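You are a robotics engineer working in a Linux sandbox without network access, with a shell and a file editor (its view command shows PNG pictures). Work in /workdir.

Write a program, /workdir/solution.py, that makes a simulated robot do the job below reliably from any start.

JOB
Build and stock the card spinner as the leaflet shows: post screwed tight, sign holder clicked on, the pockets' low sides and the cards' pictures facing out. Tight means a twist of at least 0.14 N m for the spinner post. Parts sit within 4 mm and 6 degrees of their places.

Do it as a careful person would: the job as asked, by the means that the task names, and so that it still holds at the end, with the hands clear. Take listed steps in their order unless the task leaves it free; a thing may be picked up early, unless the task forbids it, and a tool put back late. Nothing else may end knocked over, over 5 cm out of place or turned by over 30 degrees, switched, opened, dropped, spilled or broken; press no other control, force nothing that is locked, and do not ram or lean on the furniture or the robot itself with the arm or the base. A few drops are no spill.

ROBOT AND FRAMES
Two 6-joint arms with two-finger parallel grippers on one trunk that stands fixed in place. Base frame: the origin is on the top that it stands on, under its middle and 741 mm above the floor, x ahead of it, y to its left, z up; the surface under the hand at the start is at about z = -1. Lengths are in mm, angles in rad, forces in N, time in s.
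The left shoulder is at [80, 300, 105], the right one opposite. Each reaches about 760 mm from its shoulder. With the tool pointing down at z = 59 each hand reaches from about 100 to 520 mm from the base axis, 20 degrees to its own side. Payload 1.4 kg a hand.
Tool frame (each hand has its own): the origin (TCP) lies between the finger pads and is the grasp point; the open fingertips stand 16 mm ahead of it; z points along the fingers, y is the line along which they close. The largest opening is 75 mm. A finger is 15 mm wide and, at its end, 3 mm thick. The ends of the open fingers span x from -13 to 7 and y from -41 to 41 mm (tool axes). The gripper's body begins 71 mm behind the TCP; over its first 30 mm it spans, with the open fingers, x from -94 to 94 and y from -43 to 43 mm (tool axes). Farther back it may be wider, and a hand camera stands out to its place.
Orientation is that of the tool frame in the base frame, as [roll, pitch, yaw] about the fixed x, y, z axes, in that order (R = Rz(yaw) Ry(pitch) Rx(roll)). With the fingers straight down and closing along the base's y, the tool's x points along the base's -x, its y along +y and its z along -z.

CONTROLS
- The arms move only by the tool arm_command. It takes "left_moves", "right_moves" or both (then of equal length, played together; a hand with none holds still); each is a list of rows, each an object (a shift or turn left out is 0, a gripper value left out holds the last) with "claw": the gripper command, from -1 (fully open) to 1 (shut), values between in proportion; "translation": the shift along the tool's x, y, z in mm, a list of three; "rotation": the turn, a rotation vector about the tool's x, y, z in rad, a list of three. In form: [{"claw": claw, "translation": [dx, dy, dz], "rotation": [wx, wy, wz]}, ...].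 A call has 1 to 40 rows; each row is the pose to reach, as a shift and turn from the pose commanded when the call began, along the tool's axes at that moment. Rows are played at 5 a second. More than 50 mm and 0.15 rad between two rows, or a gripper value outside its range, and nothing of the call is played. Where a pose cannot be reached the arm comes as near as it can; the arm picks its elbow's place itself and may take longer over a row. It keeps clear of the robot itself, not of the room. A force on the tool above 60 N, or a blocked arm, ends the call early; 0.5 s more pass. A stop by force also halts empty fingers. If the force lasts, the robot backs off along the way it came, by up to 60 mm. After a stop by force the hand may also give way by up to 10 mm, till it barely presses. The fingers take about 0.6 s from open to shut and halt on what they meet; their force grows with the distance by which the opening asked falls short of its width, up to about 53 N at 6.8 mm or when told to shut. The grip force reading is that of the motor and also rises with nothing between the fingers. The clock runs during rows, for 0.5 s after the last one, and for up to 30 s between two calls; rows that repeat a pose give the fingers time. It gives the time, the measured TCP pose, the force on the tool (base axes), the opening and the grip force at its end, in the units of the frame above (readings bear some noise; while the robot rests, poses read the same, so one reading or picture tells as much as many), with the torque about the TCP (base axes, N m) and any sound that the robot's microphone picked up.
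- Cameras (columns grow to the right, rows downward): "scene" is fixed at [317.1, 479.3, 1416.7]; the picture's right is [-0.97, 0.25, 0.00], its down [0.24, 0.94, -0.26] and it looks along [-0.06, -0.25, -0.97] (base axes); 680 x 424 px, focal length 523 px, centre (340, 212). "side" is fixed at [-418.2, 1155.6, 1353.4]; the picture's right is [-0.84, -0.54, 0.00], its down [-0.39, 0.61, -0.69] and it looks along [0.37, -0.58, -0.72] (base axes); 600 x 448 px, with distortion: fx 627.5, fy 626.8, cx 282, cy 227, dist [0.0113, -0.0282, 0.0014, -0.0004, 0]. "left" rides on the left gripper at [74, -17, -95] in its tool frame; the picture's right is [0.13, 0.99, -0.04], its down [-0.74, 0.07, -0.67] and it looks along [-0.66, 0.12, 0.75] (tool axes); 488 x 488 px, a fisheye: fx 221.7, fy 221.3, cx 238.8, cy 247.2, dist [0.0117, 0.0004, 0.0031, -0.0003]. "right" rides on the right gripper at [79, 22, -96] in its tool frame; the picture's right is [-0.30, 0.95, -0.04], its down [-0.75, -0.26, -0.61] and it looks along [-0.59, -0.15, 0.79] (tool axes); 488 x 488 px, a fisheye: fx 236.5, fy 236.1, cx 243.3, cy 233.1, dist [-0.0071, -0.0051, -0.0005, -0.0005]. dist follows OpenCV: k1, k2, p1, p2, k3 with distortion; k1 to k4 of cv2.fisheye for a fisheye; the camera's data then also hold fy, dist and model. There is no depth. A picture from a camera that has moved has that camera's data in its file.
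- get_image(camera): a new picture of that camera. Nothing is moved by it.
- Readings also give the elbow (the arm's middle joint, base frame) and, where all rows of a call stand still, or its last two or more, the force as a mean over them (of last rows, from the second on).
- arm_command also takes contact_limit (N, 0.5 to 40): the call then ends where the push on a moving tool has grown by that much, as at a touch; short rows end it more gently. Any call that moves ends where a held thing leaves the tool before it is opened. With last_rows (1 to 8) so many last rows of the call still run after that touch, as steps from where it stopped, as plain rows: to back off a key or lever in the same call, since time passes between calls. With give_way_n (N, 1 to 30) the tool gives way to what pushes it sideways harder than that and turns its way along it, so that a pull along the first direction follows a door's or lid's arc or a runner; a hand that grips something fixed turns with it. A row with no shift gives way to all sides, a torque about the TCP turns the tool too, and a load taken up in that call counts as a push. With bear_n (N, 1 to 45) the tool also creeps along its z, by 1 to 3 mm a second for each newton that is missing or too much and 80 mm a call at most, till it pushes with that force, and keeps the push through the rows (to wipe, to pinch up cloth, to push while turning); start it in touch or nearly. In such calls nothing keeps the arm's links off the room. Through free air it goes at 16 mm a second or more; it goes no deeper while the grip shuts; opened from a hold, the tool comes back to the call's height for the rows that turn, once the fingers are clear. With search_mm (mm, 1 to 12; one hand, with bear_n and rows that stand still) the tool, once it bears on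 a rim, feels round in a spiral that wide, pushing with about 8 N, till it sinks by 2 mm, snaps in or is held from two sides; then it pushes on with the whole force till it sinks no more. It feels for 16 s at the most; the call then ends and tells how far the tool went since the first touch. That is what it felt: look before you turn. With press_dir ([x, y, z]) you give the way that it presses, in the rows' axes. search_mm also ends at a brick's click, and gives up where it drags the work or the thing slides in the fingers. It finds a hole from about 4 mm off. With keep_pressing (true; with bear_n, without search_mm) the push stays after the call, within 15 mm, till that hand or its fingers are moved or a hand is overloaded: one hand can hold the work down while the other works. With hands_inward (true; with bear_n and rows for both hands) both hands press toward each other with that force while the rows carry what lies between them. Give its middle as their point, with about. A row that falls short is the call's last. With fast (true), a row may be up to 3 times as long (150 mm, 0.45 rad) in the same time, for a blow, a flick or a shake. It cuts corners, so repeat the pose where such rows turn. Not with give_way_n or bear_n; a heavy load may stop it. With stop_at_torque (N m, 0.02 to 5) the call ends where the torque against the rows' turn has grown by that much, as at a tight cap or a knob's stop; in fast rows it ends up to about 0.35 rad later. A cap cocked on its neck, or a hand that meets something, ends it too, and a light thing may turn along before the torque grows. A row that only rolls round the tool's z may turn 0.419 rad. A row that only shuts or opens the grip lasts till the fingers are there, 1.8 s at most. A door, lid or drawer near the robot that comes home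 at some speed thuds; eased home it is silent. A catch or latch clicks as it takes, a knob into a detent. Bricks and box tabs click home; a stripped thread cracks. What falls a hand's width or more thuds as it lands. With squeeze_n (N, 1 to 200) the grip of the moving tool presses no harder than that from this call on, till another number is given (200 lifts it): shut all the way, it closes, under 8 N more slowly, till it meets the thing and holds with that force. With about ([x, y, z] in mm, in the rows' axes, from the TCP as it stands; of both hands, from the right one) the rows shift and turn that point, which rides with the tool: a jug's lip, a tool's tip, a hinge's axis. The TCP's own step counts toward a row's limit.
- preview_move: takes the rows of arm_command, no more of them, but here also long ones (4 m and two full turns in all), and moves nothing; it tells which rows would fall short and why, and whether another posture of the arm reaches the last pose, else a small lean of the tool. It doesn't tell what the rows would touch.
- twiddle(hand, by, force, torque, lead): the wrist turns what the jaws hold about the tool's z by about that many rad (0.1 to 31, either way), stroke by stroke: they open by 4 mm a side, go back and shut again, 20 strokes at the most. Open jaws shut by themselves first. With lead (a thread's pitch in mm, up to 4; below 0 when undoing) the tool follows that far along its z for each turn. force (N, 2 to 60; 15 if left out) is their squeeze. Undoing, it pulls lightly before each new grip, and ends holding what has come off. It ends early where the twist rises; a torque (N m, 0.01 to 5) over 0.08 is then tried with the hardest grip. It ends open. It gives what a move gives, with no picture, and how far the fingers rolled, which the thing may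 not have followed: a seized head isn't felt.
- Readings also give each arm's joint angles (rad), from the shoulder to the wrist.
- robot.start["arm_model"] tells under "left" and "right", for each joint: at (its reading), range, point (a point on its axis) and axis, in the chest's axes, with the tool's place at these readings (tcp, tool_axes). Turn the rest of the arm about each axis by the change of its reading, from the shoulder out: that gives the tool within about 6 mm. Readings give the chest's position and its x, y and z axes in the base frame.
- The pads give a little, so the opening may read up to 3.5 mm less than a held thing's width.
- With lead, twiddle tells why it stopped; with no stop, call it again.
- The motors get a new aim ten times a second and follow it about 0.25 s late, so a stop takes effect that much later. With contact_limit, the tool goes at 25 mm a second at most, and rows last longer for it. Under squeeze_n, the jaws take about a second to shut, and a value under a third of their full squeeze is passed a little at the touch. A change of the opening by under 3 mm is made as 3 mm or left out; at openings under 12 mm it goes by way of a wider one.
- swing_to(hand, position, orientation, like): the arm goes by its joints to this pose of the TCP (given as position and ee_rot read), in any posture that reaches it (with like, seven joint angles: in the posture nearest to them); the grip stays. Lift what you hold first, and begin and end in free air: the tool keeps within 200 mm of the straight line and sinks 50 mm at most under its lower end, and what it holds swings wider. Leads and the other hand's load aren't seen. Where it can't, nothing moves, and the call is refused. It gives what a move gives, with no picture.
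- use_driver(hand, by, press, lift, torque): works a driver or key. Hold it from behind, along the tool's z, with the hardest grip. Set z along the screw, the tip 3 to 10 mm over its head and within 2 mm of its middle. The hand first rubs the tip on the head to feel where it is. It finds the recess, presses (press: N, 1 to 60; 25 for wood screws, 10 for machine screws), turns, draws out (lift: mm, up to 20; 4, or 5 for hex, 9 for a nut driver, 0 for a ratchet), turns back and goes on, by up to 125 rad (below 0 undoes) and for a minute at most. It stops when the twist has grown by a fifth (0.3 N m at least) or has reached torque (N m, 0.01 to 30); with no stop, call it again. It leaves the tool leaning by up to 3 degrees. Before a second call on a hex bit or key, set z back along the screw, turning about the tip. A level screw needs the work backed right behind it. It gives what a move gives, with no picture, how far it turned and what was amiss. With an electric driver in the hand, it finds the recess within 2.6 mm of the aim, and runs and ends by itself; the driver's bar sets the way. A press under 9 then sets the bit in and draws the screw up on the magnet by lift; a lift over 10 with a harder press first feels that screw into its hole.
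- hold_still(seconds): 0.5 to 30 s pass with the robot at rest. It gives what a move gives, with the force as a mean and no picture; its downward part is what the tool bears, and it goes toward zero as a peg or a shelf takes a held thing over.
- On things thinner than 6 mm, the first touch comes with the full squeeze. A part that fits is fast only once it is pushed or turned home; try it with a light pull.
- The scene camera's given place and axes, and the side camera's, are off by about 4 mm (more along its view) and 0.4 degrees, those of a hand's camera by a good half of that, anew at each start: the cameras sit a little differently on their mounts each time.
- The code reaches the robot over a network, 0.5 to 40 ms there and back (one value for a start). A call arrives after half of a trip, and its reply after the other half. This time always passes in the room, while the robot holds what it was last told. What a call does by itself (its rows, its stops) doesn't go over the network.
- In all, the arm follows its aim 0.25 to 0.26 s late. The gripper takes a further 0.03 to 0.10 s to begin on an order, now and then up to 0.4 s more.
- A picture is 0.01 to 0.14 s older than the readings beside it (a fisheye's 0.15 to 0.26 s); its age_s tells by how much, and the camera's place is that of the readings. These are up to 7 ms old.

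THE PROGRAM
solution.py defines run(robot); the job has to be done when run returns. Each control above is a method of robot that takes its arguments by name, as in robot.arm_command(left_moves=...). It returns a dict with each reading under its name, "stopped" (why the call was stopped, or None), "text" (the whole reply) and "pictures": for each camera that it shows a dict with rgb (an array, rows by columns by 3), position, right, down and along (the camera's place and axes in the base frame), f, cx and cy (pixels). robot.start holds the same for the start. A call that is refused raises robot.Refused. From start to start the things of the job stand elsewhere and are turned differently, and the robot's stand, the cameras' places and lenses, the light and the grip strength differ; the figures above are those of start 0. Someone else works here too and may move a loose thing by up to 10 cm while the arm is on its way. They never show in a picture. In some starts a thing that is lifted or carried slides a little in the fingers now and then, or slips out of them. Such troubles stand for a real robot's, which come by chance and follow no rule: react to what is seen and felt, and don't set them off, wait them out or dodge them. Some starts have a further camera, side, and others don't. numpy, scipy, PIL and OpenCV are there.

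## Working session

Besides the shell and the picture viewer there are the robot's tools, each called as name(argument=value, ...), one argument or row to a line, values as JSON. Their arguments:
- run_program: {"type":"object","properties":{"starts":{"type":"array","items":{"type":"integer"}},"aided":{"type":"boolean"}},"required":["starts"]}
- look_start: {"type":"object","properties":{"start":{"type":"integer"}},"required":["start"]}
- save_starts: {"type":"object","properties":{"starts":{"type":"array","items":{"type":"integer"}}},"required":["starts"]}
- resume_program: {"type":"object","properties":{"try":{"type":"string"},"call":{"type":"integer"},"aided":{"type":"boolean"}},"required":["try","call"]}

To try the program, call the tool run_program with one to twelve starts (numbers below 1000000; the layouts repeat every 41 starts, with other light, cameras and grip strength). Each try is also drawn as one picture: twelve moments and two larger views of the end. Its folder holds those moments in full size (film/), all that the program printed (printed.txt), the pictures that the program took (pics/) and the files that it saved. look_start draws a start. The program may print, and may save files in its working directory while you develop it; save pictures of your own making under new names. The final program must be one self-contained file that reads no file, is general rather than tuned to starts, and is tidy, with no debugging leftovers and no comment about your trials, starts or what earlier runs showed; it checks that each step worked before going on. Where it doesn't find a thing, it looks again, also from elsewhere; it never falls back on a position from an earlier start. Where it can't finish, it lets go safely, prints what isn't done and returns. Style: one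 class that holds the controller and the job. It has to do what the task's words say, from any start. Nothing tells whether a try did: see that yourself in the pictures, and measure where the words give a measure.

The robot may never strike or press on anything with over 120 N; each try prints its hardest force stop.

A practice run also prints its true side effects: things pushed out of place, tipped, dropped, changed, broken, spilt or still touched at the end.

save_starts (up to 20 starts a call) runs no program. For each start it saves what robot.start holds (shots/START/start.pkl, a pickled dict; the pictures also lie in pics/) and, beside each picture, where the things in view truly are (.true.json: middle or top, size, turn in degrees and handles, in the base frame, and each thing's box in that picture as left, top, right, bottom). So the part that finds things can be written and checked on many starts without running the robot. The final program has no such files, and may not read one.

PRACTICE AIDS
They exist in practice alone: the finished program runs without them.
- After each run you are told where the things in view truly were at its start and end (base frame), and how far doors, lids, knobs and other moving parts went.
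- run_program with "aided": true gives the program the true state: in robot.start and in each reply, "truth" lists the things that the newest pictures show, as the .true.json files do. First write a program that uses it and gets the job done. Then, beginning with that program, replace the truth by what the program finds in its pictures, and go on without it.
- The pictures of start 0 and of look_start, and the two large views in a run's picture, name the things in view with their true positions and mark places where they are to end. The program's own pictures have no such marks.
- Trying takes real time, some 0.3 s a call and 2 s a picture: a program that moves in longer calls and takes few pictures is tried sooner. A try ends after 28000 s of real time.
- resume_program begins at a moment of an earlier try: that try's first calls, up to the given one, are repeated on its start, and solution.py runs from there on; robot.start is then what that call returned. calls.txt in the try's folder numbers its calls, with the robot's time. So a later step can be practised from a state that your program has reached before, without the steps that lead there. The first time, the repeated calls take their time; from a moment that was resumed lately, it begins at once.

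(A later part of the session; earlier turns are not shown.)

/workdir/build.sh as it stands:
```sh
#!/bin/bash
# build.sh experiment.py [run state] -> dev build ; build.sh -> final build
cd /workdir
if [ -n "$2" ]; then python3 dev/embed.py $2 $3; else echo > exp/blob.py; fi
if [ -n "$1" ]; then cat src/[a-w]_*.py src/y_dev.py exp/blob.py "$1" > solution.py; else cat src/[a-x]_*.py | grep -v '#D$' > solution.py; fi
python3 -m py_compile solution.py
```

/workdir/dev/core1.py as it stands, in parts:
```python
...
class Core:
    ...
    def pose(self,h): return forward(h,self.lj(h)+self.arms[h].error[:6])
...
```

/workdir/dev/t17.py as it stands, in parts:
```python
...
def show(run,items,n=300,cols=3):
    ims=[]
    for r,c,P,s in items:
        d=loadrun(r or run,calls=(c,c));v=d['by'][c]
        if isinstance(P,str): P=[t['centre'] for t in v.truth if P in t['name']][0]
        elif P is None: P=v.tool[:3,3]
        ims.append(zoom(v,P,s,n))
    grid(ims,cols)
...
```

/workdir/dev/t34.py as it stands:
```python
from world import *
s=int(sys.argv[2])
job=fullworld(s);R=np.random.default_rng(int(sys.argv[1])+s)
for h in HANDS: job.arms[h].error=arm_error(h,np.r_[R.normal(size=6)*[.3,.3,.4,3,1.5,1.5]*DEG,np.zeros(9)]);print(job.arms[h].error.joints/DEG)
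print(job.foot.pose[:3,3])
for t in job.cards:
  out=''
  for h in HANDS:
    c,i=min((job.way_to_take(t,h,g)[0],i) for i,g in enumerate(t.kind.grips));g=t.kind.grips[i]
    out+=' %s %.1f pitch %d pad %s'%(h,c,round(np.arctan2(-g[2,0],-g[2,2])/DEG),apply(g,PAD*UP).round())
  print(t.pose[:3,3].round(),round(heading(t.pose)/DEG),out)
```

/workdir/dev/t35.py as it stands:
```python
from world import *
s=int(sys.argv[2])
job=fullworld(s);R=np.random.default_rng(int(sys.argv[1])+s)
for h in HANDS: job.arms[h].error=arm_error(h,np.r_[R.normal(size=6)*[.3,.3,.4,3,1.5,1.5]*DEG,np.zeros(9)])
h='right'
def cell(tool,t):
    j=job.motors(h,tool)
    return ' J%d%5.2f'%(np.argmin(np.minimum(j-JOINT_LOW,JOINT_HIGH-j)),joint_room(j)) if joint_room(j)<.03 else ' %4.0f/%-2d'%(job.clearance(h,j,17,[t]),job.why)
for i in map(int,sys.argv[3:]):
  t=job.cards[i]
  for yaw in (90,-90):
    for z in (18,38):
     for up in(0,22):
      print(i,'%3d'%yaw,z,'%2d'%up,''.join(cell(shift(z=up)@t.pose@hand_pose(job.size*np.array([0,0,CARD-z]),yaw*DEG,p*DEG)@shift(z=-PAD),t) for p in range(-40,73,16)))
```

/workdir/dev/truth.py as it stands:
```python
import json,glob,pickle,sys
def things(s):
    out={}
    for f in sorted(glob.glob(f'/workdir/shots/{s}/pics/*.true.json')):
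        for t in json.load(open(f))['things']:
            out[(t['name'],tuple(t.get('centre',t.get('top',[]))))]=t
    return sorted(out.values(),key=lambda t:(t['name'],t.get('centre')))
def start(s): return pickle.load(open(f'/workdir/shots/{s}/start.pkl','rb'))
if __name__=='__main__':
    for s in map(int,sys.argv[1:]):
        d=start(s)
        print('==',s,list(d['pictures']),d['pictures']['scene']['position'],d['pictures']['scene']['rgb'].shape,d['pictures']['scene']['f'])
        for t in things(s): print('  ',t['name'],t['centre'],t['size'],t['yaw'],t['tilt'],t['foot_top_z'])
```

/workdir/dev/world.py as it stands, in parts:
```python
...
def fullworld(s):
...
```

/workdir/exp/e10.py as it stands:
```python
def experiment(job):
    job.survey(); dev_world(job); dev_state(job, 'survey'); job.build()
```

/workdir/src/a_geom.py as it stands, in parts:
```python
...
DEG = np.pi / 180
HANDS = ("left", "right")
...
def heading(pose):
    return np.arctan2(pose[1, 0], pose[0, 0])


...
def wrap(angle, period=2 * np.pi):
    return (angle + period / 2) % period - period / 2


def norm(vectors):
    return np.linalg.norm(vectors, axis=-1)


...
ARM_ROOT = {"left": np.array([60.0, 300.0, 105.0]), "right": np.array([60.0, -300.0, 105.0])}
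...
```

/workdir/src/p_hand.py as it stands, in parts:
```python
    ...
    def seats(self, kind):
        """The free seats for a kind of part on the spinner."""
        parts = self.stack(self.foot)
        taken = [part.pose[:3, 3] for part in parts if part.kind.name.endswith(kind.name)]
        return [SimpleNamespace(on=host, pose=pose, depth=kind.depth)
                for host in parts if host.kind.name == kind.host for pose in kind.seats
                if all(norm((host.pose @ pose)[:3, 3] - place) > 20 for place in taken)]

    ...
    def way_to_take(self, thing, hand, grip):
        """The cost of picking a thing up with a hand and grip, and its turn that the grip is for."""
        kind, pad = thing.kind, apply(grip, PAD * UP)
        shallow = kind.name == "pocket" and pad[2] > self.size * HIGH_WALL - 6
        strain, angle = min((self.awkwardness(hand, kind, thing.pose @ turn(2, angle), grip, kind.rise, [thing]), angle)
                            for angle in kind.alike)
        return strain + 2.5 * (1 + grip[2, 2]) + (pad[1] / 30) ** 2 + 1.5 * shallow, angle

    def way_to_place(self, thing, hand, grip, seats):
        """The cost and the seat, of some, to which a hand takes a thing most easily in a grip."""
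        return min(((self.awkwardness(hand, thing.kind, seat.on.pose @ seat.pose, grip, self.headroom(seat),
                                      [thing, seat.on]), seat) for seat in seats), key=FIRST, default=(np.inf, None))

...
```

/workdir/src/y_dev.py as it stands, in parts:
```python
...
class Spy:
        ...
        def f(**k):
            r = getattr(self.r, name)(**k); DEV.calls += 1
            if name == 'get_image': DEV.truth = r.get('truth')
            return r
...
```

```bash
cd /workdir/dev; export OMP_NUM_THREADS=1 OPENBLAS_NUM_THREADS=1; python3 t34.py 900 5;  python3 t35.py 900 5 2 4; cat ../runs/031_start*/trace.txt | grep -E "^(left|right) \[" | cut -c1-60 | awk 'NR%4>=3||NR%4==0' | head -24; grep -n "^PAD\|PAD =" ../src/*.py
```

```text
[-0.38  0.21  0.07  0.57 -0.05  0.62]
[-0.34  0.4   0.43 -6.53 -0.64 -0.23]
[376.49 -93.45  -0.26]
[ 167. -343.   17.] 169  left 5.2 pitch 56 pad [  0. -25.  94.] right inf pitch -40 pad [  0.   0. 104.]
[ 214. -352.   17.] 169  left inf pitch -40 pad [  0.   0. 104.] right 2.6 pitch 8 pad [ 0. 25. 83.]
[ 266. -369.   17.] 169  left inf pitch -40 pad [  0.   0. 104.] right inf pitch -40 pad [  0.   0. 104.]
[ 307. -369.   17.] 169  left inf pitch -40 pad [  0.   0. 104.] right inf pitch -40 pad [  0.   0. 104.]
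[ 354. -378.   17.] 169  left inf pitch -40 pad [  0.   0. 104.] right inf pitch -40 pad [  0.   0. 104.]
2  90 18  0  J3-0.12 J3-0.03 J3 0.03    9/7  J3 0.01 J3-0.07 J3-0.24 J5-0.51
2  90 18 22  J3-0.20 J3-0.11 J3-0.06 J3-0.04 J3-0.07 J3-0.16 J3-0.33 J3-0.57
2  90 38  0  J3-0.04   -5/8    -5/8    -2/8    -4/8  J3 0.01 J3-0.16 J5-0.51
2  90 38 22  J3-0.12 J3-0.03 J3 0.02   11/7  J3 0.01 J3-0.08 J3-0.25 J5-0.51
2 -90 18  0  J3-0.02   -3/7     4/7  J3 0.02 J3-0.06 J3-0.19 J3-0.38 J5-0.62
2 -90 18 22  J3-0.10 J3-0.05 J3-0.04 J3-0.07 J3-0.15 J3-0.28 J3-0.46 J3-0.69
2 -90 38  0    -5/13   -5/12   -5/8    -2/8  J3 0.02 J3-0.11 J3-0.30 J5-0.62
2 -90 38 22  J3-0.02 J3 0.03    5/7  J3 0.01 J3-0.07 J3-0.20 J3-0.39 J5-0.62
4  90 18  0  J3-0.16 J3-0.07 J3-0.03 J3-0.02 J3-0.05 J3-0.12 J3-0.29 J3-0.57
4  90 18 22  J3-0.24 J3-0.16 J3-0.12 J3-0.11 J3-0.14 J3-0.21 J3-0.37 J3-0.65
4  90 38  0  J3-0.08 J3 0.01    2/7     4/7     3/7  J3-0.04 J3-0.21 J3-0.50
4  90 38 22  J3-0.16 J3-0.08 J3-0.03 J3-0.02 J3-0.05 J3-0.13 J3-0.29 J3-0.58
4 -90 18  0  J3-0.08 J3-0.02 J3-0.01 J3-0.03 J3-0.09 J3-0.21 J3-0.39 J3-0.68
4 -90 18 22  J3-0.16 J3-0.11 J3-0.10 J3-0.12 J3-0.18 J3-0.29 J3-0.48 J3-0.76
4 -90 38  0  J3-0.00    2/9     3/7     4/7  J3-0.01 J3-0.12 J3-0.32 J3-0.61
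4 -90 38 22  J3-0.08 J3-0.03 J3-0.01 J3-0.03 J3-0.10 J3-0.21 J3-0.40 J3-0.68
left [ 0.04  0.36  0.7  -1.76  0.17  2.23] [-5.3  -0.79  5.5
right [-0.5   0.52  0.04  2.28  1.76 -5.05] [9.77 0.79 1.49]
left [ 0.25 -0.02 -0.39  2.44 -1.41  2.82] [ 7.79  0.73 -3.6
right [-0.61 -0.03 -0.12 -0.38  1.96  1.68] [-1.3  -0.73 -0.
left [ 0.53 -0.06  0.34  0.66 -2.01 -1.25] [ 4.66  1.12 -0.2
right [-0.13  0.02  0.03  3.17  0.24  2.88] [12.61 -1.12 -2.
left [ 0.15  0.26 -0.32 -0.93 -0.03  0.63] [-5.75  0.14  0.9
right [-0.22  0.11  0.09  0.39  1.36 -0.75] [ 2.49 -0.14  0.
left [-0.07 -0.21  0.46  0.36  0.35  0.92] [ 3.12 -0.74 -0.7
right [ 0.16 -0.08 -0.15 -0.52 -0.76 -1.34] [-2.53  0.74  0.
left [ 0.35  0.64 -0.46  3.61  0.08 -1.55] [11.28 -0.7  -1.7
right [-0.03  0.73 -0.87 -3.95  0.52 -5.83] [-18.7    0.7   
left [ 0.15  0.18 -0.13 -1.42 -1.44 -0.8 ] [-5.47 -0.14  1.5
right [ 0.03  0.38 -0.39  0.2  -0.52 -3.42] [-1.94  0.14  0.
left [ 0.11  0.   -0.31 -1.34 -1.08 -1.27] [-5.41  0.11 -0.4
right [ 0.13  0.31 -0.38 -2.1  -1.46 -0.08] [-11.83  -0.11  
left [ 0.1   0.28  0.08  0.87 -1.6  -4.31] [ 5.21  0.86 -0.2
right [ 0.38 -0.05  0.22  3.2  -1.79  0.57] [12.68 -0.86 -1.
left [-0.07  0.8  -0.74  1.45  0.44  2.49] [ 2.47 -0.51  0.1
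right [ 0.05  0.37 -0.07 -0.52  0.32  0.01] [-2.07  0.51  2.
left [ 0.29  0.32 -0.14 -0.2  -0.54  0.14] [-1.44  0.14  1.2
right [-0.28  0.32  0.23 -0.08  1.43 -2.77] [ 0.34 -0.14  2.
left [-0.17  0.61 -0.11  0.55  1.12 -2.26] [1.79 0.02 1.88] 
right [ 0.21 -0.62  0.39  4.34  0.37  0.22] [19.63 -0.02 -5.
../src/a_geom.py:120:PAD = 8.0    # how far the middle of the pads lies ahead of the tool's origin
```

```bash
cd /workdir; sleep 20; pkill -f t24.py; ./build.sh exp/e10.py; ps aux | grep -c "t24"; du -sh runs; df -h /workdir | tail -1
```

```text
1
2.7G	runs
/dev/vda        252G  4.8G   77G   6% /
```

run_program(
  starts=[206,235,239,241,245,210,232,238],
  aided=true,
)

```text
start 206: the program ran to its end; ended at 2086 s after 1169 calls; force stops 0; side effects: none; picture: runs/041_start206/film.png
truly, at the start (base frame, mm): thrust bearing middle [271.0, 341.0, 10.0], turned 120.0 degrees; spinner turntable middle [371.0, 469.0, 24.0], turned -168.0 degrees; oval sign middle [445.0, 297.0, 37.0], turned -109.0 degrees; card pocket middle [237.0, -53.0, 39.0], turned 83.0 degrees; sleeved greeting middle [227.0, -164.0, 72.0], turned -97.0 degrees; card pocket middle [283.0, -58.0, 39.0], turned 83.0 degrees; sleeved greeting middle [272.0, -169.0, 72.0], turned -97.0 degrees; card pocket middle [328.0, -64.0, 39.0], turned 83.0 degrees; sleeved greeting middle [318.0, -175.0, 72.0], turned -97.0 degrees; card pocket middle [373.0, -70.0, 39.0], turned 83.0 degrees; sleeved greeting middle [363.0, -181.0, 72.0], turned -97.0 degrees; card pocket middle [419.0, -76.0, 39.0], turned 83.0 degrees; sleeved greeting middle [408.0, -186.0, 72.0], turned -97.0 degrees; spinner post middle [392.0, 304.0, 63.0], turned 133.0 degrees; sign holder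 middle [511.0, 289.0, 10.0], turned 81.0 degrees; turntable board middle [366.0, 433.0, 8.0], turned -98.0 degrees
truly, at the end (base frame, mm): thrust bearing middle [420.0, 134.0, 22.0], turned 67.0 degrees; spinner turntable middle [420.0, 135.0, 45.0], turned 97.0 degrees; oval sign middle [419.0, 135.0, 219.0], turned -30.0 degrees; card pocket middle [435.0, 210.0, 67.0], turned 169.0 degrees; sleeved greeting middle [500.0, 144.0, 104.0], turned 97.0 degrees; card pocket middle [497.0, 144.0, 67.0], turned 97.0 degrees; sleeved greeting middle [435.0, 211.0, 104.0], turned 169.0 degrees; card pocket middle [353.0, 173.0, 67.0], turned -119.0 degrees; sleeved greeting middle [352.0, 173.0, 104.0], turned -119.0 degrees; card pocket middle [363.0, 82.0, 67.0], turned -47.0 degrees; sleeved greeting middle [364.0, 81.0, 104.0], turned -47.0 degrees; card pocket middle [452.0, 64.0, 67.0], turned 25.0 degrees; sleeved greeting middle [454.0, 62.0, 104.0], turned 25.0 degrees; spinner post middle [420.0, 135.0, 126.0], turned -99.0 degrees; sign holder middle [420.0, 135.0, 189.0], turned 67.0 degrees; tea towel middle [239.0, -449.0, 17.0], its own corners [[226.0, -576.0, -3.0], [293.0, -444.0, -2.0], [224.0, -355.0, -3.0], [137.0, -506.0, -3.0]], 22% lying open
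The spinner is built and stocked.

start 235: the program ran to its end; ended at 2113 s after 1192 calls; force stops 0; side effects: none; picture: runs/041_start235/film.png
truly, at the start (base frame, mm): thrust bearing middle [234.0, 338.0, 5.0], turned -121.0 degrees; spinner turntable middle [416.0, 474.0, 18.0], turned -156.0 degrees; oval sign middle [376.0, 329.0, 30.0], turned -114.0 degrees; card pocket middle [220.0, -39.0, 32.0], turned 87.0 degrees; sleeved greeting middle [212.0, -143.0, 63.0], turned -93.0 degrees; card pocket middle [263.0, -41.0, 32.0], turned 87.0 degrees; sleeved greeting middle [255.0, -145.0, 63.0], turned -93.0 degrees; card pocket middle [306.0, -43.0, 32.0], turned 87.0 degrees; sleeved greeting middle [298.0, -147.0, 63.0], turned -93.0 degrees; card pocket middle [349.0, -45.0, 32.0], turned 87.0 degrees; sleeved greeting middle [341.0, -149.0, 63.0], turned -93.0 degrees; card pocket middle [392.0, -47.0, 32.0], turned 87.0 degrees; sleeved greeting middle [384.0, -152.0, 63.0], turned -93.0 degrees; spinner post middle [348.0, 342.0, 55.0], turned -139.0 degrees; sign holder middle [289.0, 319.0, 14.0], turned -20.0 degrees; spinner foot middle [353.0, 177.0, 32.0], turned -46.0 degrees
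truly, at the end (base frame, mm): thrust bearing middle [339.0, 165.0, 16.0], turned 106.0 degrees; spinner turntable middle [339.0, 165.0, 38.0], turned -117.0 degrees; oval sign middle [408.0, 443.0, 5.0], turned -83.0 degrees; card pocket middle [351.0, 237.0, 59.0], turned 171.0 degrees; sleeved greeting middle [350.0, 237.0, 94.0], turned 171.0 degrees; card pocket middle [411.0, 176.0, 59.0], turned 99.0 degrees; sleeved greeting middle [410.0, 177.0, 94.0], turned 99.0 degrees; card pocket middle [274.0, 198.0, 59.0], turned -117.0 degrees; sleeved greeting middle [372.0, 101.0, 94.0], turned 27.0 degrees; card pocket middle [372.0, 100.0, 59.0], turned 27.0 degrees; sleeved greeting middle [288.0, 113.0, 94.0], turned -46.0 degrees; card pocket middle [288.0, 113.0, 59.0], turned -45.0 degrees; sleeved greeting middle [273.0, 200.0, 94.0], turned -117.0 degrees; spinner post middle [339.0, 165.0, 114.0], turned 0.0 degrees; sign holder middle [339.0, 165.0, 174.0], turned 25.0 degrees; tea towel middle [235.0, -442.0, 13.0], its own corners [[229.0, -570.0, -7.0], [288.0, -434.0, -6.0], [214.0, -349.0, -7.0], [136.0, -505.0, -7.0]], 22% lying open
Looking again: the sign is not in its seat.
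Stopping: the sign is lost or has fallen over.
Not done: the sign in its holder.

start 239: the program ran to its end; ended at 1997 s after 1098 calls; force stops 0; side effects: none; picture: runs/041_start239/film.png
truly, at the start (base frame, mm): thrust bearing middle [440.0, 268.0, 3.0], turned -89.0 degrees; spinner turntable middle [377.0, 390.0, 20.0], turned -103.0 degrees; oval sign middle [401.0, 176.0, 32.0], turned 97.0 degrees; card pocket middle [224.0, -185.0, 34.0], turned 89.0 degrees; sleeved greeting middle [223.0, -288.0, 64.0], turned -91.0 degrees; card pocket middle [267.0, -186.0, 34.0], turned 89.0 degrees; sleeved greeting middle [262.0, -289.0, 64.0], turned -91.0 degrees; card pocket middle [309.0, -187.0, 34.0], turned 89.0 degrees; sleeved greeting middle [303.0, -290.0, 64.0], turned -91.0 degrees; card pocket middle [352.0, -187.0, 34.0], turned 89.0 degrees; sleeved greeting middle [351.0, -291.0, 64.0], turned -91.0 degrees; card pocket middle [394.0, -188.0, 34.0], turned 88.0 degrees; sleeved greeting middle [394.0, -292.0, 64.0], turned -91.0 degrees; spinner post middle [370.0, 176.0, 56.0], turned 12.0 degrees; sign holder middle [334.0, 230.0, 16.0], turned -162.0 degrees; turntable board middle [322.0, 275.0, 5.0], turned -88.0 degrees
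truly, at the end (base frame, mm): thrust bearing middle [391.0, 26.0, 18.0], turned -143.0 degrees; spinner turntable middle [391.0, 26.0, 39.0], turned -41.0 degrees; oval sign middle [391.0, 26.0, 201.0], turned 135.0 degrees; card pocket middle [325.0, 54.0, 60.0], turned -113.0 degrees; sleeved greeting middle [323.0, 55.0, 94.0], turned -113.0 degrees; card pocket middle [461.0, 42.0, 60.0], turned 103.0 degrees; sleeved greeting middle [343.0, -30.0, 94.0], turned -41.0 degrees; card pocket middle [344.0, -28.0, 60.0], turned -41.0 degrees; sleeved greeting middle [429.0, -38.0, 94.0], turned 31.0 degrees; card pocket middle [398.0, 97.0, 60.0], turned 175.0 degrees; sleeved greeting middle [398.0, 96.0, 94.0], turned 175.0 degrees; card pocket middle [428.0, -35.0, 60.0], turned 31.0 degrees; sleeved greeting middle [463.0, 43.0, 94.0], turned 103.0 degrees; spinner post middle [391.0, 26.0, 114.0], turned -69.0 degrees; sign holder middle [391.0, 26.0, 173.0], turned 169.0 degrees; tea towel middle [271.0, -571.0, 15.0], its own corners [[273.0, -699.0, -5.0], [324.0, -560.0, -4.0], [245.0, -479.0, -5.0], [176.0, -639.0, -5.0]], 22% lying open
The spinner is built and stocked.

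start 241: the program ran to its end; ended at 1410 s after 769 calls; force stops 0; side effects: none; picture: runs/041_start241/film.png
truly, at the start (base frame, mm): thrust bearing middle [78.0, 480.0, 5.0], turned -148.0 degrees; spinner turntable middle [104.0, 634.0, 19.0], turned -108.0 degrees; oval sign middle [225.0, 562.0, 31.0], turned 101.0 degrees; card pocket middle [161.0, 150.0, 33.0], turned 103.0 degrees; sleeved greeting middle [183.0, 45.0, 64.0], turned -77.0 degrees; card pocket middle [204.0, 161.0, 33.0], turned 103.0 degrees; sleeved greeting middle [226.0, 56.0, 64.0], turned -77.0 degrees; card pocket middle [247.0, 171.0, 33.0], turned 103.0 degrees; sleeved greeting middle [269.0, 66.0, 64.0], turned -77.0 degrees; card pocket middle [290.0, 181.0, 33.0], turned 103.0 degrees; sleeved greeting middle [312.0, 76.0, 64.0], turned -77.0 degrees; card pocket middle [333.0, 191.0, 33.0], turned 103.0 degrees; sleeved greeting middle [355.0, 87.0, 64.0], turned -77.0 degrees; spinner post middle [175.0, 534.0, 56.0], turned 71.0 degrees; sign holder middle [128.0, 499.0, 14.0], turned 157.0 degrees; card spinner leaflet middle [492.0, 322.0, 124.0], turned -80.0 degrees
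truly, at the end (base frame, mm): thrust bearing middle [233.0, 327.0, 16.0], turned 24.0 degrees; spinner turntable middle [233.0, 328.0, 39.0], turned -39.0 degrees; oval sign middle [225.0, 562.0, 31.0], turned 101.0 degrees; card pocket middle [161.0, 150.0, 33.0], turned 103.0 degrees; sleeved greeting middle [183.0, 45.0, 64.0], turned -77.0 degrees; card pocket middle [186.0, 270.0, 60.0], turned -39.0 degrees; sleeved greeting middle [226.0, 56.0, 64.0], turned -77.0 degrees; card pocket middle [305.0, 347.0, 60.0], turned 105.0 degrees; sleeved greeting middle [269.0, 66.0, 64.0], turned -77.0 degrees; card pocket middle [236.0, 402.0, 60.0], turned 177.0 degrees; sleeved greeting middle [312.0, 76.0, 64.0], turned -77.0 degrees; card pocket middle [273.0, 265.0, 60.0], turned 33.0 degrees; sleeved greeting middle [355.0, 87.0, 64.0], turned -77.0 degrees; spinner post middle [233.0, 327.0, 116.0], turned 71.0 degrees; sign holder middle [128.0, 499.0, 14.0], turned 157.0 degrees; spinner foot middle [233.0, 327.0, 32.0], turned -56.0 degrees
Looking again: there is no way to the pocket.
Looking again: there is no way for the pocket.
Looking again: there is no way to the pocket.
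Looking again: there is no way to the pocket.
Stopping: there is no way to the pocket.
Not done: the pockets in their slots, the cards in the pockets, the holder clicked on, the sign in its holder.

start 245: the program ran to its end; ended at 363 s after 192 calls; force stops 0; side effects: none; picture: runs/041_start245/film.png
truly, at the start (base frame, mm): thrust bearing middle [49.0, 505.0, 8.0], turned -131.0 degrees; spinner turntable middle [70.0, 656.0, 21.0], turned 165.0 degrees; oval sign middle [194.0, 572.0, 33.0], turned -59.0 degrees; card pocket middle [146.0, 147.0, 35.0], turned 106.0 degrees; sleeved greeting middle [178.0, 47.0, 66.0], turned -74.0 degrees; card pocket middle [188.0, 158.0, 35.0], turned 106.0 degrees; sleeved greeting middle [219.0, 59.0, 66.0], turned -74.0 degrees; card pocket middle [229.0, 170.0, 35.0], turned -73.0 degrees; sleeved greeting middle [261.0, 71.0, 66.0], turned -74.0 degrees; card pocket middle [270.0, 182.0, 35.0], turned 106.0 degrees; sleeved greeting middle [302.0, 82.0, 66.0], turned -74.0 degrees; card pocket middle [312.0, 194.0, 35.0], turned 106.0 degrees; sleeved greeting middle [344.0, 94.0, 66.0], turned -74.0 degrees; spinner post middle [123.0, 553.0, 57.0], turned 46.0 degrees; sign holder middle [97.0, 524.0, 17.0], turned 11.0 degrees; card spinner leaflet middle [446.0, 366.0, 128.0], turned -82.0 degrees
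truly, at the end (base frame, mm): thrust bearing middle [249.0, 394.0, 62.0], turned -165.0 degrees; spinner turntable middle [70.0, 656.0, 21.0], turned 165.0 degrees; oval sign middle [194.0, 572.0, 33.0], turned -59.0 degrees; card pocket middle [146.0, 147.0, 35.0], turned 106.0 degrees; sleeved greeting middle [178.0, 47.0, 66.0], turned -74.0 degrees; card pocket middle [188.0, 158.0, 35.0], turned 106.0 degrees; sleeved greeting middle [219.0, 59.0, 66.0], turned -74.0 degrees; card pocket middle [229.0, 170.0, 35.0], turned -73.0 degrees; sleeved greeting middle [261.0, 71.0, 66.0], turned -74.0 degrees; card pocket middle [270.0, 182.0, 35.0], turned 106.0 degrees; sleeved greeting middle [302.0, 82.0, 66.0], turned -74.0 degrees; card pocket middle [312.0, 194.0, 35.0], turned 106.0 degrees; sleeved greeting middle [344.0, 94.0, 66.0], turned -74.0 degrees; spinner post middle [123.0, 553.0, 57.0], turned 46.0 degrees; sign holder middle [97.0, 524.0, 17.0], turned 11.0 degrees; tea towel middle [295.0, -210.0, 16.0], its own corners [[330.0, -333.0, -4.0], [343.0, -185.0, -3.0], [245.0, -128.0, -4.0], [221.0, -301.0, -4.0]], 22% lying open
Looking again: the bearing is not between the fingers.
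Stopping: a part does not go home.
Not done: the bearing on the foot, the turntable on the bearing, the post screwed tight, the pockets in their slots, the cards in the pockets, the holder clicked on, the sign in its holder.

start 210: the program ran to its end; ended at 1439 s after 841 calls; force stops 0; side effects: none; picture: runs/041_start210/film.png
truly, at the start (base frame, mm): thrust bearing middle [248.0, 112.0, 14.0], turned -98.0 degrees; spinner turntable middle [368.0, 229.0, 29.0], turned 157.0 degrees; oval sign middle [422.0, 53.0, 42.0], turned 160.0 degrees; card pocket middle [196.0, -231.0, 44.0], turned 79.0 degrees; sleeved greeting middle [171.0, -344.0, 78.0], turned -101.0 degrees; card pocket middle [243.0, -240.0, 44.0], turned 79.0 degrees; sleeved greeting middle [218.0, -353.0, 78.0], turned -101.0 degrees; card pocket middle [289.0, -249.0, 44.0], turned 79.0 degrees; sleeved greeting middle [271.0, -365.0, 78.0], turned -101.0 degrees; card pocket middle [336.0, -258.0, 44.0], turned 79.0 degrees; sleeved greeting middle [311.0, -371.0, 78.0], turned -101.0 degrees; card pocket middle [382.0, -267.0, 44.0], turned 79.0 degrees; sleeved greeting middle [357.0, -379.0, 78.0], turned -101.0 degrees; spinner post middle [347.0, 69.0, 69.0], turned -133.0 degrees; sign holder middle [303.0, 96.0, 24.0], turned -153.0 degrees; tea towel middle [175.0, -643.0, 21.0], its own corners [[153.0, -769.0, 1.0], [229.0, -642.0, 2.0], [166.0, -548.0, 1.0], [69.0, -693.0, 1.0]], 22% lying open
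truly, at the end (base frame, mm): thrust bearing middle [371.0, -97.0, 26.0], turned 158.0 degrees; spinner turntable middle [371.0, -96.0, 51.0], turned 20.0 degrees; oval sign middle [422.0, 53.0, 42.0], turned 160.0 degrees; card pocket middle [450.0, -93.0, 73.0], turned 92.0 degrees; sleeved greeting middle [172.0, -344.0, 78.0], turned -101.0 degrees; card pocket middle [398.0, -171.0, 73.0], turned 20.0 degrees; sleeved greeting middle [218.0, -353.0, 78.0], turned -101.0 degrees; card pocket middle [393.0, -20.0, 73.0], turned 164.0 degrees; sleeved greeting middle [272.0, -365.0, 78.0], turned -101.0 degrees; card pocket middle [336.0, -258.0, 44.0], turned 79.0 degrees; sleeved greeting middle [311.0, -371.0, 78.0], turned -101.0 degrees; card pocket middle [308.0, -146.0, 73.0], turned -51.0 degrees; sleeved greeting middle [358.0, -380.0, 78.0], turned -101.0 degrees; spinner post middle [370.0, -97.0, 134.0], turned 12.0 degrees; sign holder middle [303.0, 96.0, 24.0], turned -153.0 degrees; pocket rack middle [279.0, -304.0, 15.0], turned -101.0 degrees
Looking again: the foot is no longer where it was.
Stopping: no hand can take the pocket to its place.
Not done: the pockets in their slots, the cards in the pockets, the holder clicked on, the sign in its holder.

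start 232: the program ran to its end; ended at 1761 s after 872 calls; force stops 0; side effects: none; picture: runs/041_start232/film.png
truly, at the start (base frame, mm): thrust bearing middle [213.0, 217.0, 7.0], turned -59.0 degrees; spinner turntable middle [253.0, 356.0, 20.0], turned 66.0 degrees; oval sign middle [362.0, 247.0, 31.0], turned -55.0 degrees; card pocket middle [263.0, -176.0, 33.0], turned 103.0 degrees; sleeved greeting middle [282.0, -274.0, 62.0], turned -77.0 degrees; card pocket middle [302.0, -167.0, 33.0], turned 103.0 degrees; sleeved greeting middle [322.0, -264.0, 62.0], turned -77.0 degrees; card pocket middle [342.0, -157.0, 33.0], turned 103.0 degrees; sleeved greeting middle [362.0, -255.0, 62.0], turned -77.0 degrees; card pocket middle [382.0, -148.0, 33.0], turned 103.0 degrees; sleeved greeting middle [408.0, -244.0, 62.0], turned -77.0 degrees; card pocket middle [422.0, -138.0, 33.0], turned 103.0 degrees; sleeved greeting middle [442.0, -236.0, 62.0], turned -77.0 degrees; spinner post middle [328.0, 233.0, 54.0], turned -33.0 degrees; sign holder middle [274.0, 218.0, 16.0], turned -146.0 degrees; pocket rack middle [353.0, -204.0, 8.0], turned -77.0 degrees
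truly, at the end (base frame, mm): thrust bearing middle [371.0, 10.0, 18.0], turned 70.0 degrees; spinner turntable middle [371.0, 9.0, 39.0], turned 95.0 degrees; oval sign middle [362.0, 247.0, 31.0], turned -55.0 degrees; card pocket middle [387.0, 76.0, 58.0], turned 167.0 degrees; sleeved greeting middle [283.0, -274.0, 62.0], turned -77.0 degrees; card pocket middle [339.0, -20.0, 50.0], turned -52.0 degrees; sleeved greeting middle [322.0, -264.0, 62.0], turned -77.0 degrees; card pocket middle [398.0, -54.0, 58.0], turned 23.0 degrees; sleeved greeting middle [362.0, -255.0, 62.0], turned -77.0 degrees; card pocket middle [313.0, 45.0, 58.0], turned -121.0 degrees; sleeved greeting middle [408.0, -244.0, 62.0], turned -77.0 degrees; card pocket middle [422.0, -138.0, 33.0], turned 102.0 degrees; sleeved greeting middle [442.0, -236.0, 62.0], turned -77.0 degrees; spinner post middle [371.0, 10.0, 111.0], turned 151.0 degrees; sign holder middle [274.0, 218.0, 16.0], turned -146.0 degrees; yellow t-shirt middle [166.0, 640.0, 24.0], its own corners (two of the hem, then the upper outer ends) [[176.0, 691.0, -4.0], [183.0, 626.0, -4.0], [202.0, 560.0, -4.0], [116.0, 697.0, -4.0]], the middle of its top edge [162.0, 584.0, 17.0], 20% lying open
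Looking again: the pocket is not between the fingers.
Looking again: the pocket is not between the fingers.
Looking again: the pocket is not between the fingers.
Looking again: the pocket is not between the fingers.
Stopping: the pocket is not between the fingers.
Not done: the pockets in their slots, the cards in the pockets, the holder clicked on, the sign in its holder.

start 238: the program ran to its end; ended at 2038 s after 1173 calls; force stops 0; side effects: none; picture: runs/041_start238/film.png
truly, at the start (base frame, mm): thrust bearing middle [185.0, 364.0, 7.0], turned -60.0 degrees; spinner turntable middle [228.0, 518.0, 20.0], turned -93.0 degrees; oval sign middle [333.0, 415.0, 31.0], turned 101.0 degrees; card pocket middle [214.0, 13.0, 33.0], turned 101.0 degrees; sleeved greeting middle [231.0, -86.0, 63.0], turned -79.0 degrees; card pocket middle [255.0, 21.0, 33.0], turned 101.0 degrees; sleeved greeting middle [271.0, -78.0, 63.0], turned -79.0 degrees; card pocket middle [295.0, 30.0, 33.0], turned 101.0 degrees; sleeved greeting middle [312.0, -70.0, 63.0], turned -79.0 degrees; card pocket middle [336.0, 38.0, 33.0], turned 101.0 degrees; sleeved greeting middle [353.0, -62.0, 63.0], turned -79.0 degrees; card pocket middle [376.0, 46.0, 33.0], turned 101.0 degrees; sleeved greeting middle [393.0, -53.0, 63.0], turned -79.0 degrees; spinner post middle [270.0, 395.0, 55.0], turned -83.0 degrees; sign holder middle [379.0, 386.0, 7.0], turned -169.0 degrees; spinner foot middle [355.0, 232.0, 33.0], turned -121.0 degrees
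truly, at the end (base frame, mm): thrust bearing middle [357.0, 216.0, 18.0], turned -79.0 degrees; spinner turntable middle [357.0, 216.0, 39.0], turned 16.0 degrees; oval sign middle [357.0, 216.0, 195.0], turned 165.0 degrees; card pocket middle [380.0, 282.0, 59.0], turned 160.0 degrees; sleeved greeting middle [380.0, 281.0, 92.0], turned 160.0 degrees; card pocket middle [427.0, 214.0, 59.0], turned 88.0 degrees; sleeved greeting middle [427.0, 214.0, 92.0], turned 88.0 degrees; card pocket middle [302.0, 259.0, 59.0], turned -128.0 degrees; sleeved greeting middle [300.0, 259.0, 92.0], turned -128.0 degrees; card pocket middle [376.0, 149.0, 59.0], turned 16.0 degrees; sleeved greeting middle [300.0, 177.0, 92.0], turned -56.0 degrees; card pocket middle [299.0, 177.0, 59.0], turned -56.0 degrees; sleeved greeting middle [376.0, 150.0, 92.0], turned 16.0 degrees; spinner post middle [357.0, 216.0, 112.0], turned -178.0 degrees; sign holder middle [357.0, 216.0, 169.0], turned -169.0 degrees; turntable board middle [232.0, 485.0, 5.0], turned -83.0 degrees
The spinner is built and stocked.
```

```bash
cd /workdir; cat dev/cl dev/seg dev/tt | head -30; dev/cl 041_start235 200 | grep -n "MOVE sign" ; dev/cl 041_start235 220 | sed -n '/MOVE sign/,$p' | head -40
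```

```text
#!/bin/bash
# cl run [width] : cleaned trace
grep -v "anchor\|^stack\|^route\|File \"\|~~" /workdir/runs/$1/trace.txt | sed -E 's/np.float64//g; s/\.0([], ])/\1/g; s/\.([] ])/\1/g; s/ t [0-9.]+//; s/glide<//' | tr -d "()[]'," | sed -E 's/ +/ /g' | cut -c1-${2:-140}
#!/bin/bash
# seg run first_call last_call [width] : trace between two calls
awk -v a=$2 -v b=$3 '/^  [0-9]+ [lr] /{c=$1} c>=a&&c<=b' /workdir/runs/$1/trace.txt | grep -v "File \"\|~~\|^route\|self\.\|job\.\|Traceback\|try: exp\|raise Run" | sed -E 's/np.float64//g; s/\.0([], ])/\1/g; s/\.([] ])/\1/g; s/ t [0-9.]+//; s/glide<//; s/Tz [-0-9.]+ //' | tr -d "()[]'," | sed -E 's/ +/ /g' | cut -c1-${4:-130}
#!/bin/bash
# tt run [grep pattern] : compact trace
grep -E "${2:-.}" runs/$1*/trace.txt | sed -E 's/np.float64//g; s/\.0([, ])/\1/g; s/ +/ /g; s/^runs.[0-9]*_start//; s/.trace.txt//' | tr -d "()[]'," | sed -E 's/ +/ /g' | cut -c1-${3:-170}
922:MOVE sign left 0.42 to board pitch -16 0 0 43 call 1107
MOVE sign left 0.42 to board pitch -16 0 0 43 call 1107
 1108 l follow<travel 11 375.5 332.7 90.3 lag 1.4 1.5 2 F 2 1 1 Tz -0.03 gap 17.3 0
fit 152 sign 1110 share 0.38 99 d -0.9 -0.6 0 0 -0 0.4 err -3.6 -0.6 -0.4 yaw 0 tilt 0.0/0
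 settle -0.9 -0.4 -0.9 bias 0 0 0
 1112 l take_hold 6 373.9 330.6 57.3 lag 0.8 -0.4 2.6 F -1 -1 0 Tz -0.03 gap 17.3 0
 settle -1.2 -0.5 -2.7 -0.6 0.2 1.1 bias -1.2 -0.5 -2.7
 1115 l move_fingers<take_hold 4 374.4 330.3 49 lag 2.6 -0.2 1.1 F 0 0 1 Tz -0.02 gap 3.2 30.4
 1116 l lift 6 373.7 329.6 68.6 lag 1.5 -1.3 -2.8 F 0 0 -2 Tz 0 gap 3.2 31
 1117 l follow<travel 15 376.1 435.1 61.3 lag 1.1 -3.4 -1.8 F 1 0 0 Tz -0.01 gap 3.2 30.8
 settle -3.2 2.2 -1.7 0.8 0.4 0.9 bias -3.2 2.2 -1.7
 1120 l slide_home 5 372.5 438.1 49.2 lag 2 -2.5 1.8 F 0 0 0 Tz 0 gap 3.2 30.9
 1121 l slide_home 2 371.9 438.9 48.3 lag 1.4 -1.7 0.9 F 0 0 3 Tz 0.03 gap 3.2 30.4
HOME -1 1.1 -3 2.42
 1122 l let_go<carry_out 1 372.8 439.1 49.1 lag 2.5 -2 1.7 F 0 1 2 Tz -0.02 gap 3.2 30.3
 1123 l let_go<carry_out 1 372.5 438.9 49.1 lag 0.9 -1.7 0.6 F -1 0 0 Tz 0.03 gap 3.2 30.9
 1124 l move_fingers<let_go 4 372.5 438.9 49.1 lag 0.9 -1.7 0.6 F 0 -1 0 Tz 0.01 gap 17.3 0.1
 1125 l let_go 6 366.8 447.9 83.1 lag 0.9 -0.6 -3.8 F 0 0 -1 Tz -0.02 gap 17.3 0.1
fit 153 sign 1127 1129 share 0.14 82 d 1.4 0.5 -0.1 -0.1 1.2 -0.2 err -33.2 -4.1 26.4 yaw 35 tilt 6.1/111
fit 154 sign 1127 1129 share 0.14 81 d 1.8 0.2 -0.4 0.1 1.4 -0.2 err -32.1 -4 31.1 yaw 35 tilt 6.3/111
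DONE sign 0.14 82 0.14 1.4 0.5 -0.1 -0.1 1.2 -0.2 err -34.3 -5.8 26.6 yaw 35 tilt 5.1/111 set
MISHAP the sign is not in its seat call 1129
STATE mishap1129 1129
 1130 l move_fingers<recover 4 367.2 448.2 83.6 lag 1.3 -0.2 -3.3 F 1 0 1 Tz 0 gap 31.3 0
 1131 r move_fingers<recover 4 236.8 -353.7 313.5 lag 2.4 -1.8 2.8 F 0 2 0 Tz 0 gap 75.1 0
 1132 l follow<travel 16 178.6 434.3 303.6 lag 3.6 -2.9 -2.2 F 1 -2 1 Tz 0.06 gap 31.3 0.1
 1133 l follow<travel 17 297.7 117.7 194.7 lag 0.6 -2.2 0.6 F -1 4 -2 Tz -0.03 gap 74.5 0
 1136 l follow<travel 16 299.6 235.8 220.5 lag 0.2 -0.3 -1.2 F 1 0 0 Tz 0.01 gap 74.5 0
 1139 l follow<travel 7 427.4 227.5 202.7 lag 0.5 -1.7 -0.1 F -2 0 -2 Tz 0 gap 74.5 0
 1142 l follow<travel 16 178.9 436.7 305.9 lag 3.8 -0.4 0.1 F 0 0 1 Tz -0.04 gap 74.5 0.2
 1145 r follow<travel 15 305.4 40.3 183.6 lag -1.5 -0.3 0.2 F 0 0 0 Tz 0.05 gap 75.1 0.1
 1148 r follow<travel 15 233.8 -352.1 310.8 lag -0.6 -0.2 0.1 F 0 2 -2 Tz -0.05 gap 75.1 0.1
seek turntable None 0.17
TRACE turntable 0.55
FOUND turntable 0.55 2165 0.4 -0.8 -1.2 0 -0 0.3 err -2.5 0.4 -1.1 yaw 0 tilt 0.0/0
 1151 l follow<travel 11 310.7 517.5 135.9 lag 2.5 -0.4 2 F -1 -2 -1 Tz 0 gap 74.5 0.1
 1154 l follow<travel 17 364.2 365.7 144 lag 1 -0.7 -1.1 F 0 0 0 Tz -0.02 gap 74.5 0
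 1157 l follow<travel 15 306.8 443.6 168.1 lag 1.8 -1.1 -1.3 F -1 0 -1 Tz -0.01 gap 74.5 0
 1160 l follow<travel 8 176.8 438.4 303.7 lag 1.5 1.3 -2 F 0 -1 1 Tz 0 gap 74.5 0
 1163 r follow<travel 21 319.1 182.8 249.4 lag 0.4 -3.4 1.3 F 2 4 2 Tz 0.02 gap 75.1 0
 1166 r follow<travel 21 234.3 -352.7 311.3 lag -0.1 -0.8 0.6 F -1 -1 -2 Tz 0.05 gap 75.1 0
```

```bash
cd /workdir; cat dev/t17.py; cat src/y_dev.py; grep -n "^def " dev/lib.py
```

```text
from lib import *
def show(run,items,n=300,cols=3):
    ims=[]
    for r,c,P,s in items:
        d=loadrun(r or run,calls=(c,c));v=d['by'][c]
        if isinstance(P,str): P=[t['centre'] for t in v.truth if P in t['name']][0]
        elif P is None: P=v.tool[:3,3]
        ims.append(zoom(v,P,s,n))
    grid(ims,cols)
if __name__=='__main__':
    show('028_start131',[(0,157,'bearing',90),(0,159,'bearing',90),(0,179,[270,550,20],260)])


import pickle, sys, traceback
np.set_printoptions(precision=2, suppress=True, linewidth=200)
DEV = SimpleNamespace(log=[], views=[], calls=0, truth={}, extra=[], n=0, miss=[])
def plog(*a):
    with open('trace.txt', 'a') as f: print(*[round(float(x), 2) if isinstance(x, (float, np.floating)) else x for x in a], file=f)
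def dev_call(self, h, n):
    d = self.reply; a = self.arms[h]; f = sys._getframe(1); names = []
    while f and len(names) < 3:
        if f.f_code.co_name not in ('play',): names.append(f.f_code.co_name)
        f = f.f_back
    ex = [l for l in d['text'].split('\n') if not l.startswith(('left_', 'right_', 'time_s', 'chest', 'left joints', 'right joints'))]
    tag = '<'.join(names[:2])
    if tag != 'glide<settle' or ex: plog(' ', DEV.calls, h[0], tag, n, self.tool(h)[:3, 3].round(1), 'lag', (a.read[:3, 3] - forward(h, a.aim)[:3, 3]).round(1), 'F', np.round(d[h + '_force']).astype(int), 'Tz', d[h + '_torque'][2], 'gap', d[h + '_finger_gap'], d[h + '_grip_force'], 't', d['time_s'], *ex)
    DEV.log.append((tag, h, a.aim.copy(), a.joints.copy(), {k: v for k, v in d.items() if k not in ('pictures', 'truth')}))
def dev_view(self, v):
    self.situate(v); v.call = DEV.calls; v.truth = DEV.truth; DEV.views.append(SimpleNamespace(**{k: getattr(v, k) for k in ('hand', 'lens', 'mount', 'joints', 'stance', 'pose', 'call', 'truth')}))
TRUE_NAMES = {'foot': 'spinner foot', 'bearing': 'thrust bearing', 'turntable': 'spinner turntable', 'post': 'spinner post', 'holder': 'sign holder', 'sign': 'oval sign', 'pocket': 'card pocket', 'card': 'sleeved greeting', 'stocked card': 'sleeved greeting'}
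def dev_err(kind, pose, truth=None):
    c = apply(pose, kind.shape.middle); T = [t for t in (truth or DEV.truth or []) if t['name'] == TRUE_NAMES.get(kind.name)]
    if not T: return ''
    t = min(T, key=lambda t: norm(c - t['centre']))
    y = {'pocket': 360, 'card': 360, 'sign': 180, 'turntable': 72}.get(kind.name)
    return 'err %s' % (c - t['centre']).round(1) + (' yaw %.0f' % wrap(heading(pose) / DEG + 90 - t['yaw'], y) if y else '') + ' tilt %.1f/%s' % (lean(pose) / DEG, t['tilt'])
def dev_fit(self, thing, views, spread, found, pivot):
    b = max(found, key=lambda f: f.share)
    plog('fit', len(DEV.extra), thing.kind.name, [v.call for v in views] if len(views) < 5 else len(views), 'share', np.array([f.share for f in found]), b.count, 'd', (b.change[:6] * [1, 1, 1, 57, 57, 57]).round(1), dev_err(thing.kind, b.pose, [t for v in views[:4] for t in v.truth or []]))
    DEV.extra.append(dict(name=thing.kind.name, calls=[v.call for v in views], spread=spread, pivot=pivot, start=thing.pose, pose=b.pose, size=self.size, others=[(t.kind.name, t.pose) for t in self.things if t is not thing]))
def dev_world(job):
    T = [t for v in DEV.views[-14:] for t in v.truth or []]
    for t in job.things: plog('  world', t.kind.name, t.pose[:3, 3].round(1), round(heading(t.pose) / DEG), dev_err(t.kind, t.pose, T))
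def dev_state(job, tag):
    plog('STATE', tag, DEV.calls)
    pickle.dump({k: v for k, v in vars(job).items() if k not in ('robot', 'reply')}, open('state_%s.pkl' % tag, 'wb'))
def dev_load(job, blob, calls):
    import base64, lzma; fresh = job.arms
    vars(job).update(pickle.loads(lzma.decompress(base64.b64decode(blob)))); DEV.calls = calls
    job.kinds = kit(job.size)
    for h, a in job.arms.items(): vars(a).update({**vars(fresh[h]), **vars(a)})
    job.note(job.robot.start)
    for t in job.things: t.kind = job.kinds[t.kind]; t.pose = to_pose(to_vector(t.pose)); t.home = getattr(t, 'home', job.root(t) is job.foot)
class Spy:
    def __init__(self, robot): self.r = robot; self.start = robot.start; self.Refused = robot.Refused
    def __getattr__(self, name):
        def f(**k):
            r = getattr(self.r, name)(**k); DEV.calls += 1
            if name == 'get_image': DEV.truth = r.get('truth')
            return r
        return f
def dev_save(job):
    keep = ('hand', 'lens', 'mount', 'joints', 'stance', 'pose', 'call', 'truth')
    pickle.dump(dict(log=DEV.log, extra=DEV.extra, views=[{k: getattr(v, k) for k in keep} for v in DEV.views], err={h: a.error for h, a in job.arms.items()}), open('log.pkl', 'wb'))
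def run(robot):
    job = SpinnerJob(Spy(robot))
    try: experiment(job)
    except Exception: plog(traceback.format_exc()); print(traceback.format_exc().splitlines()[-1]); dev_state(job, 'fail'); dev_save(job); [job.look(h) for h in HANDS]
    dev_save(job)
def tr(name):
    return [(t['centre'], t['yaw'], t['tilt']) for t in DEV.truth or [] if t['name'] == TRUE_NAMES[name]]
def peek(job, *names):
    job.robot.get_image(camera='side' if 'side' in job.robot.start.get('pictures', {}) else 'scene')
    plog('TRUE', *[(n, tr(n)) for n in names])
6:def loadrun(run,calls=None,prep=True):
17:def plane(v,o,a,b,w,h,res=0.2,step=10,T=np.eye(4),dots=True):
29:def side(v,o,w,h,**k):
31:def zoom(v,P,size,n=300,draw=(),occ=True):
43:def recal(V):
49:def plog(*a): print(*[round(float(x),2) if isinstance(x,(float,np.floating)) else x for x in a])
50:def fakejob(d,i=-1):
54:def alltruth(V): return list({(t['name'],tuple(t['centre'])):t for v in V for t in v.truth or [] if 'centre' in t}.values())
55:def showfit(run,ids,size=None,n=250,cols=4,plain=True,at=None):
64:def viewfix(v,V):
70:def plot(x,y,xr,yr,size=(190,130),title=''):
75:def dev_fit(*a): pass
76:def dev_err(*a): return ''
78:def statejob(run,tag):
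```

```bash
cd /workdir/dev; rm -f v.png; python3 - <<'E'
from t17 import *
show('041_start235',[(0,1110,[376,329,20],130),(0,1127,[385,440,15],170),(0,1153,[385,440,15],220),(0,1156,[385,440,15],220),(0,1159,[385,440,15],220),(0,1159,[406,443,5],90)])
E
```

```text
(no output)
```

View /workdir/dev/v.png

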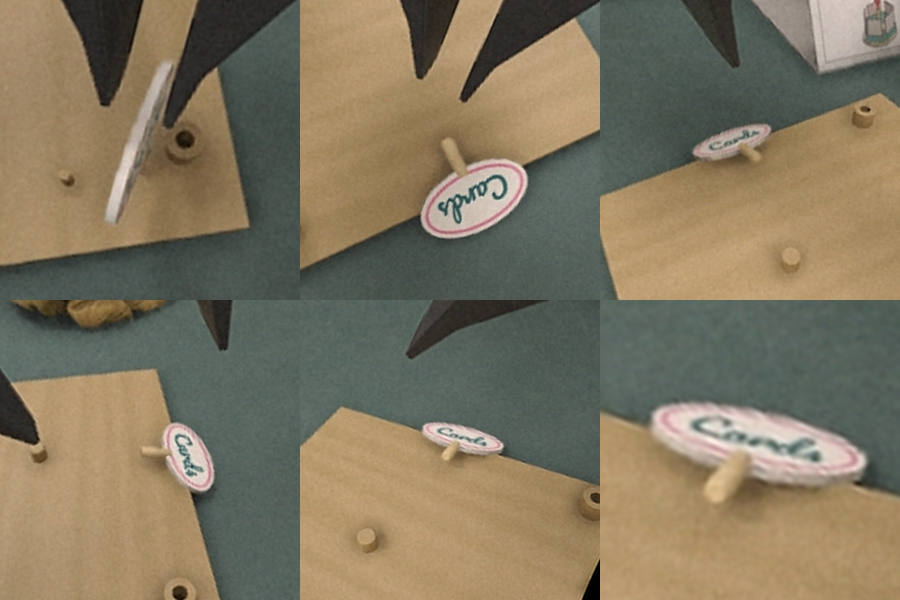

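```bash
cd /workdir/dev; export OMP_NUM_THREADS=1 OPENBLAS_NUM_THREADS=1; sed -n '/^def hand_pose/,/^def /p' ../src/a_geom.py | head -12; cat > t36.py <<'E'
from world import *
def built(job):
    for t,i in [(job.bearing,0),(job.turntable,0),(job.post,0)]+[(p,0) for p in job.pockets+job.cards]+[(job.holder,0)]:
        s=job.seats(t.kind)[0];t.pose=s.on.pose@s.pose;t.on=s.on
        if s.on.kind.name=='pocket': t.kind=job.kinds['stocked card']
if __name__=='__main__':
  for s in map(int,sys.argv[1:]):
    job=fullworld(s);built(job);t=job.sign;seats=job.seats(t.kind)
    d=t.pose[:2,3]-ARM_ROOT['left'][:2];f=job.foot.pose[:2,3]-t.pose[:2,3]
    print(s,'sign',t.pose[:2,3].round(),'r',round(norm(d)),'plane-arm',round(wrap(heading(t.pose)/DEG+90-np.arctan2(d[1],d[0])/DEG,180)),'foot',round(norm(f)),round(wrap((np.arctan2(f[1],f[0])-np.arctan2(d[1],d[0]))/DEG,360)))
    for h in HANDS:
        a=[job.way_to_take(t,h,g)[0] for g in t.kind.grips[5:]];b=[job.way_to_place(t,h,g,seats)[0] for g in t.kind.grips[5:]]
        if min(a)<99: print('  ',h[0],' '.join('%d:%s/%s'%(p,*['%.1f'%x if x<99 else '-' for x in xy]) for p,xy in zip(range(0,73,8),zip(a,b))))
E
python3 t36.py 2 11 16 20 26 30 31 36 40 22 28
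```

```text
def hand_pose(place, yaw, pitch):
    """A tool pose whose fingers point down, and by the pitch toward the yaw's direction."""
    return upright(place, yaw) @ turn(1, np.pi - pitch)


def wrap(angle, period=2 * np.pi):
2 sign [385. 313.] r 325 plane-arm 86 foot 189 -87
   l 0:-/- 8:0.6/- 16:0.2/- 24:0.4/- 32:0.7/1.1 40:1.3/0.6 48:-/0.3 56:-/0.0 64:-/0.0 72:-/0.0
11 sign [360. 339.] r 303 plane-arm 75 foot 159 -88
   l 0:-/- 8:-/- 16:-/- 24:1.9/- 32:-/0.7 40:-/0.4 48:-/0.1 56:-/0.0 64:-/0.0 72:-/0.0
16 sign [465. 403.] r 418 plane-arm 86 foot 139 -122
20 sign [455. 249.] r 398 plane-arm 84 foot 197 -116
   l 0:0.7/- 8:0.7/- 16:0.9/- 24:1.4/- 32:3.1/0.7 40:-/0.4 48:-/0.1 56:-/0.0 64:-/0.0 72:-/0.0
26 sign [374. 119.] r 362 plane-arm 86 foot 130 -72
   l 0:1.2/- 8:2.1/- 16:3.8/- 24:-/- 32:-/1.0 40:1.8/0.7 48:-/0.4 56:-/0.0 64:-/0.0 72:-/0.0
30 sign [376. 329.] r 317 plane-arm 61 foot 154 -104
31 sign [332. 436.] r 304 plane-arm 65 foot 192 -110
   l 0:-/- 8:0.5/- 16:-/- 24:-/- 32:-/0.8 40:-/0.3 48:-/0.0 56:-/0.0 64:-/0.0 72:-/0.0
36 sign [225. 562.] r 310 plane-arm 43 foot 233 -142
   l 0:0.1/- 8:0.0/- 16:0.1/- 24:0.3/- 32:1.4/0.4 40:2.5/0.0 48:-/0.0 56:-/0.0 64:-/0.0 72:-/0.4
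40 sign [194. 572.] r 303 plane-arm 57 foot 184 -137
   l 0:1.9/- 8:-/- 16:-/- 24:-/1.2 32:-/0.2 40:-/0.0 48:-/0.0 56:-/0.0 64:-/0.0 72:-/0.2
22 sign [411. 136.] r 387 plane-arm -70 foot 200 -76
   l 0:0.4/- 8:0.6/- 16:0.6/- 24:0.6/- 32:0.8/- 40:0.9/1.2 48:1.2/0.8 56:-/0.4 64:-/0.1 72:-/0.0
28 sign [370. 114.] r 362 plane-arm 72 foot 141 -54
```

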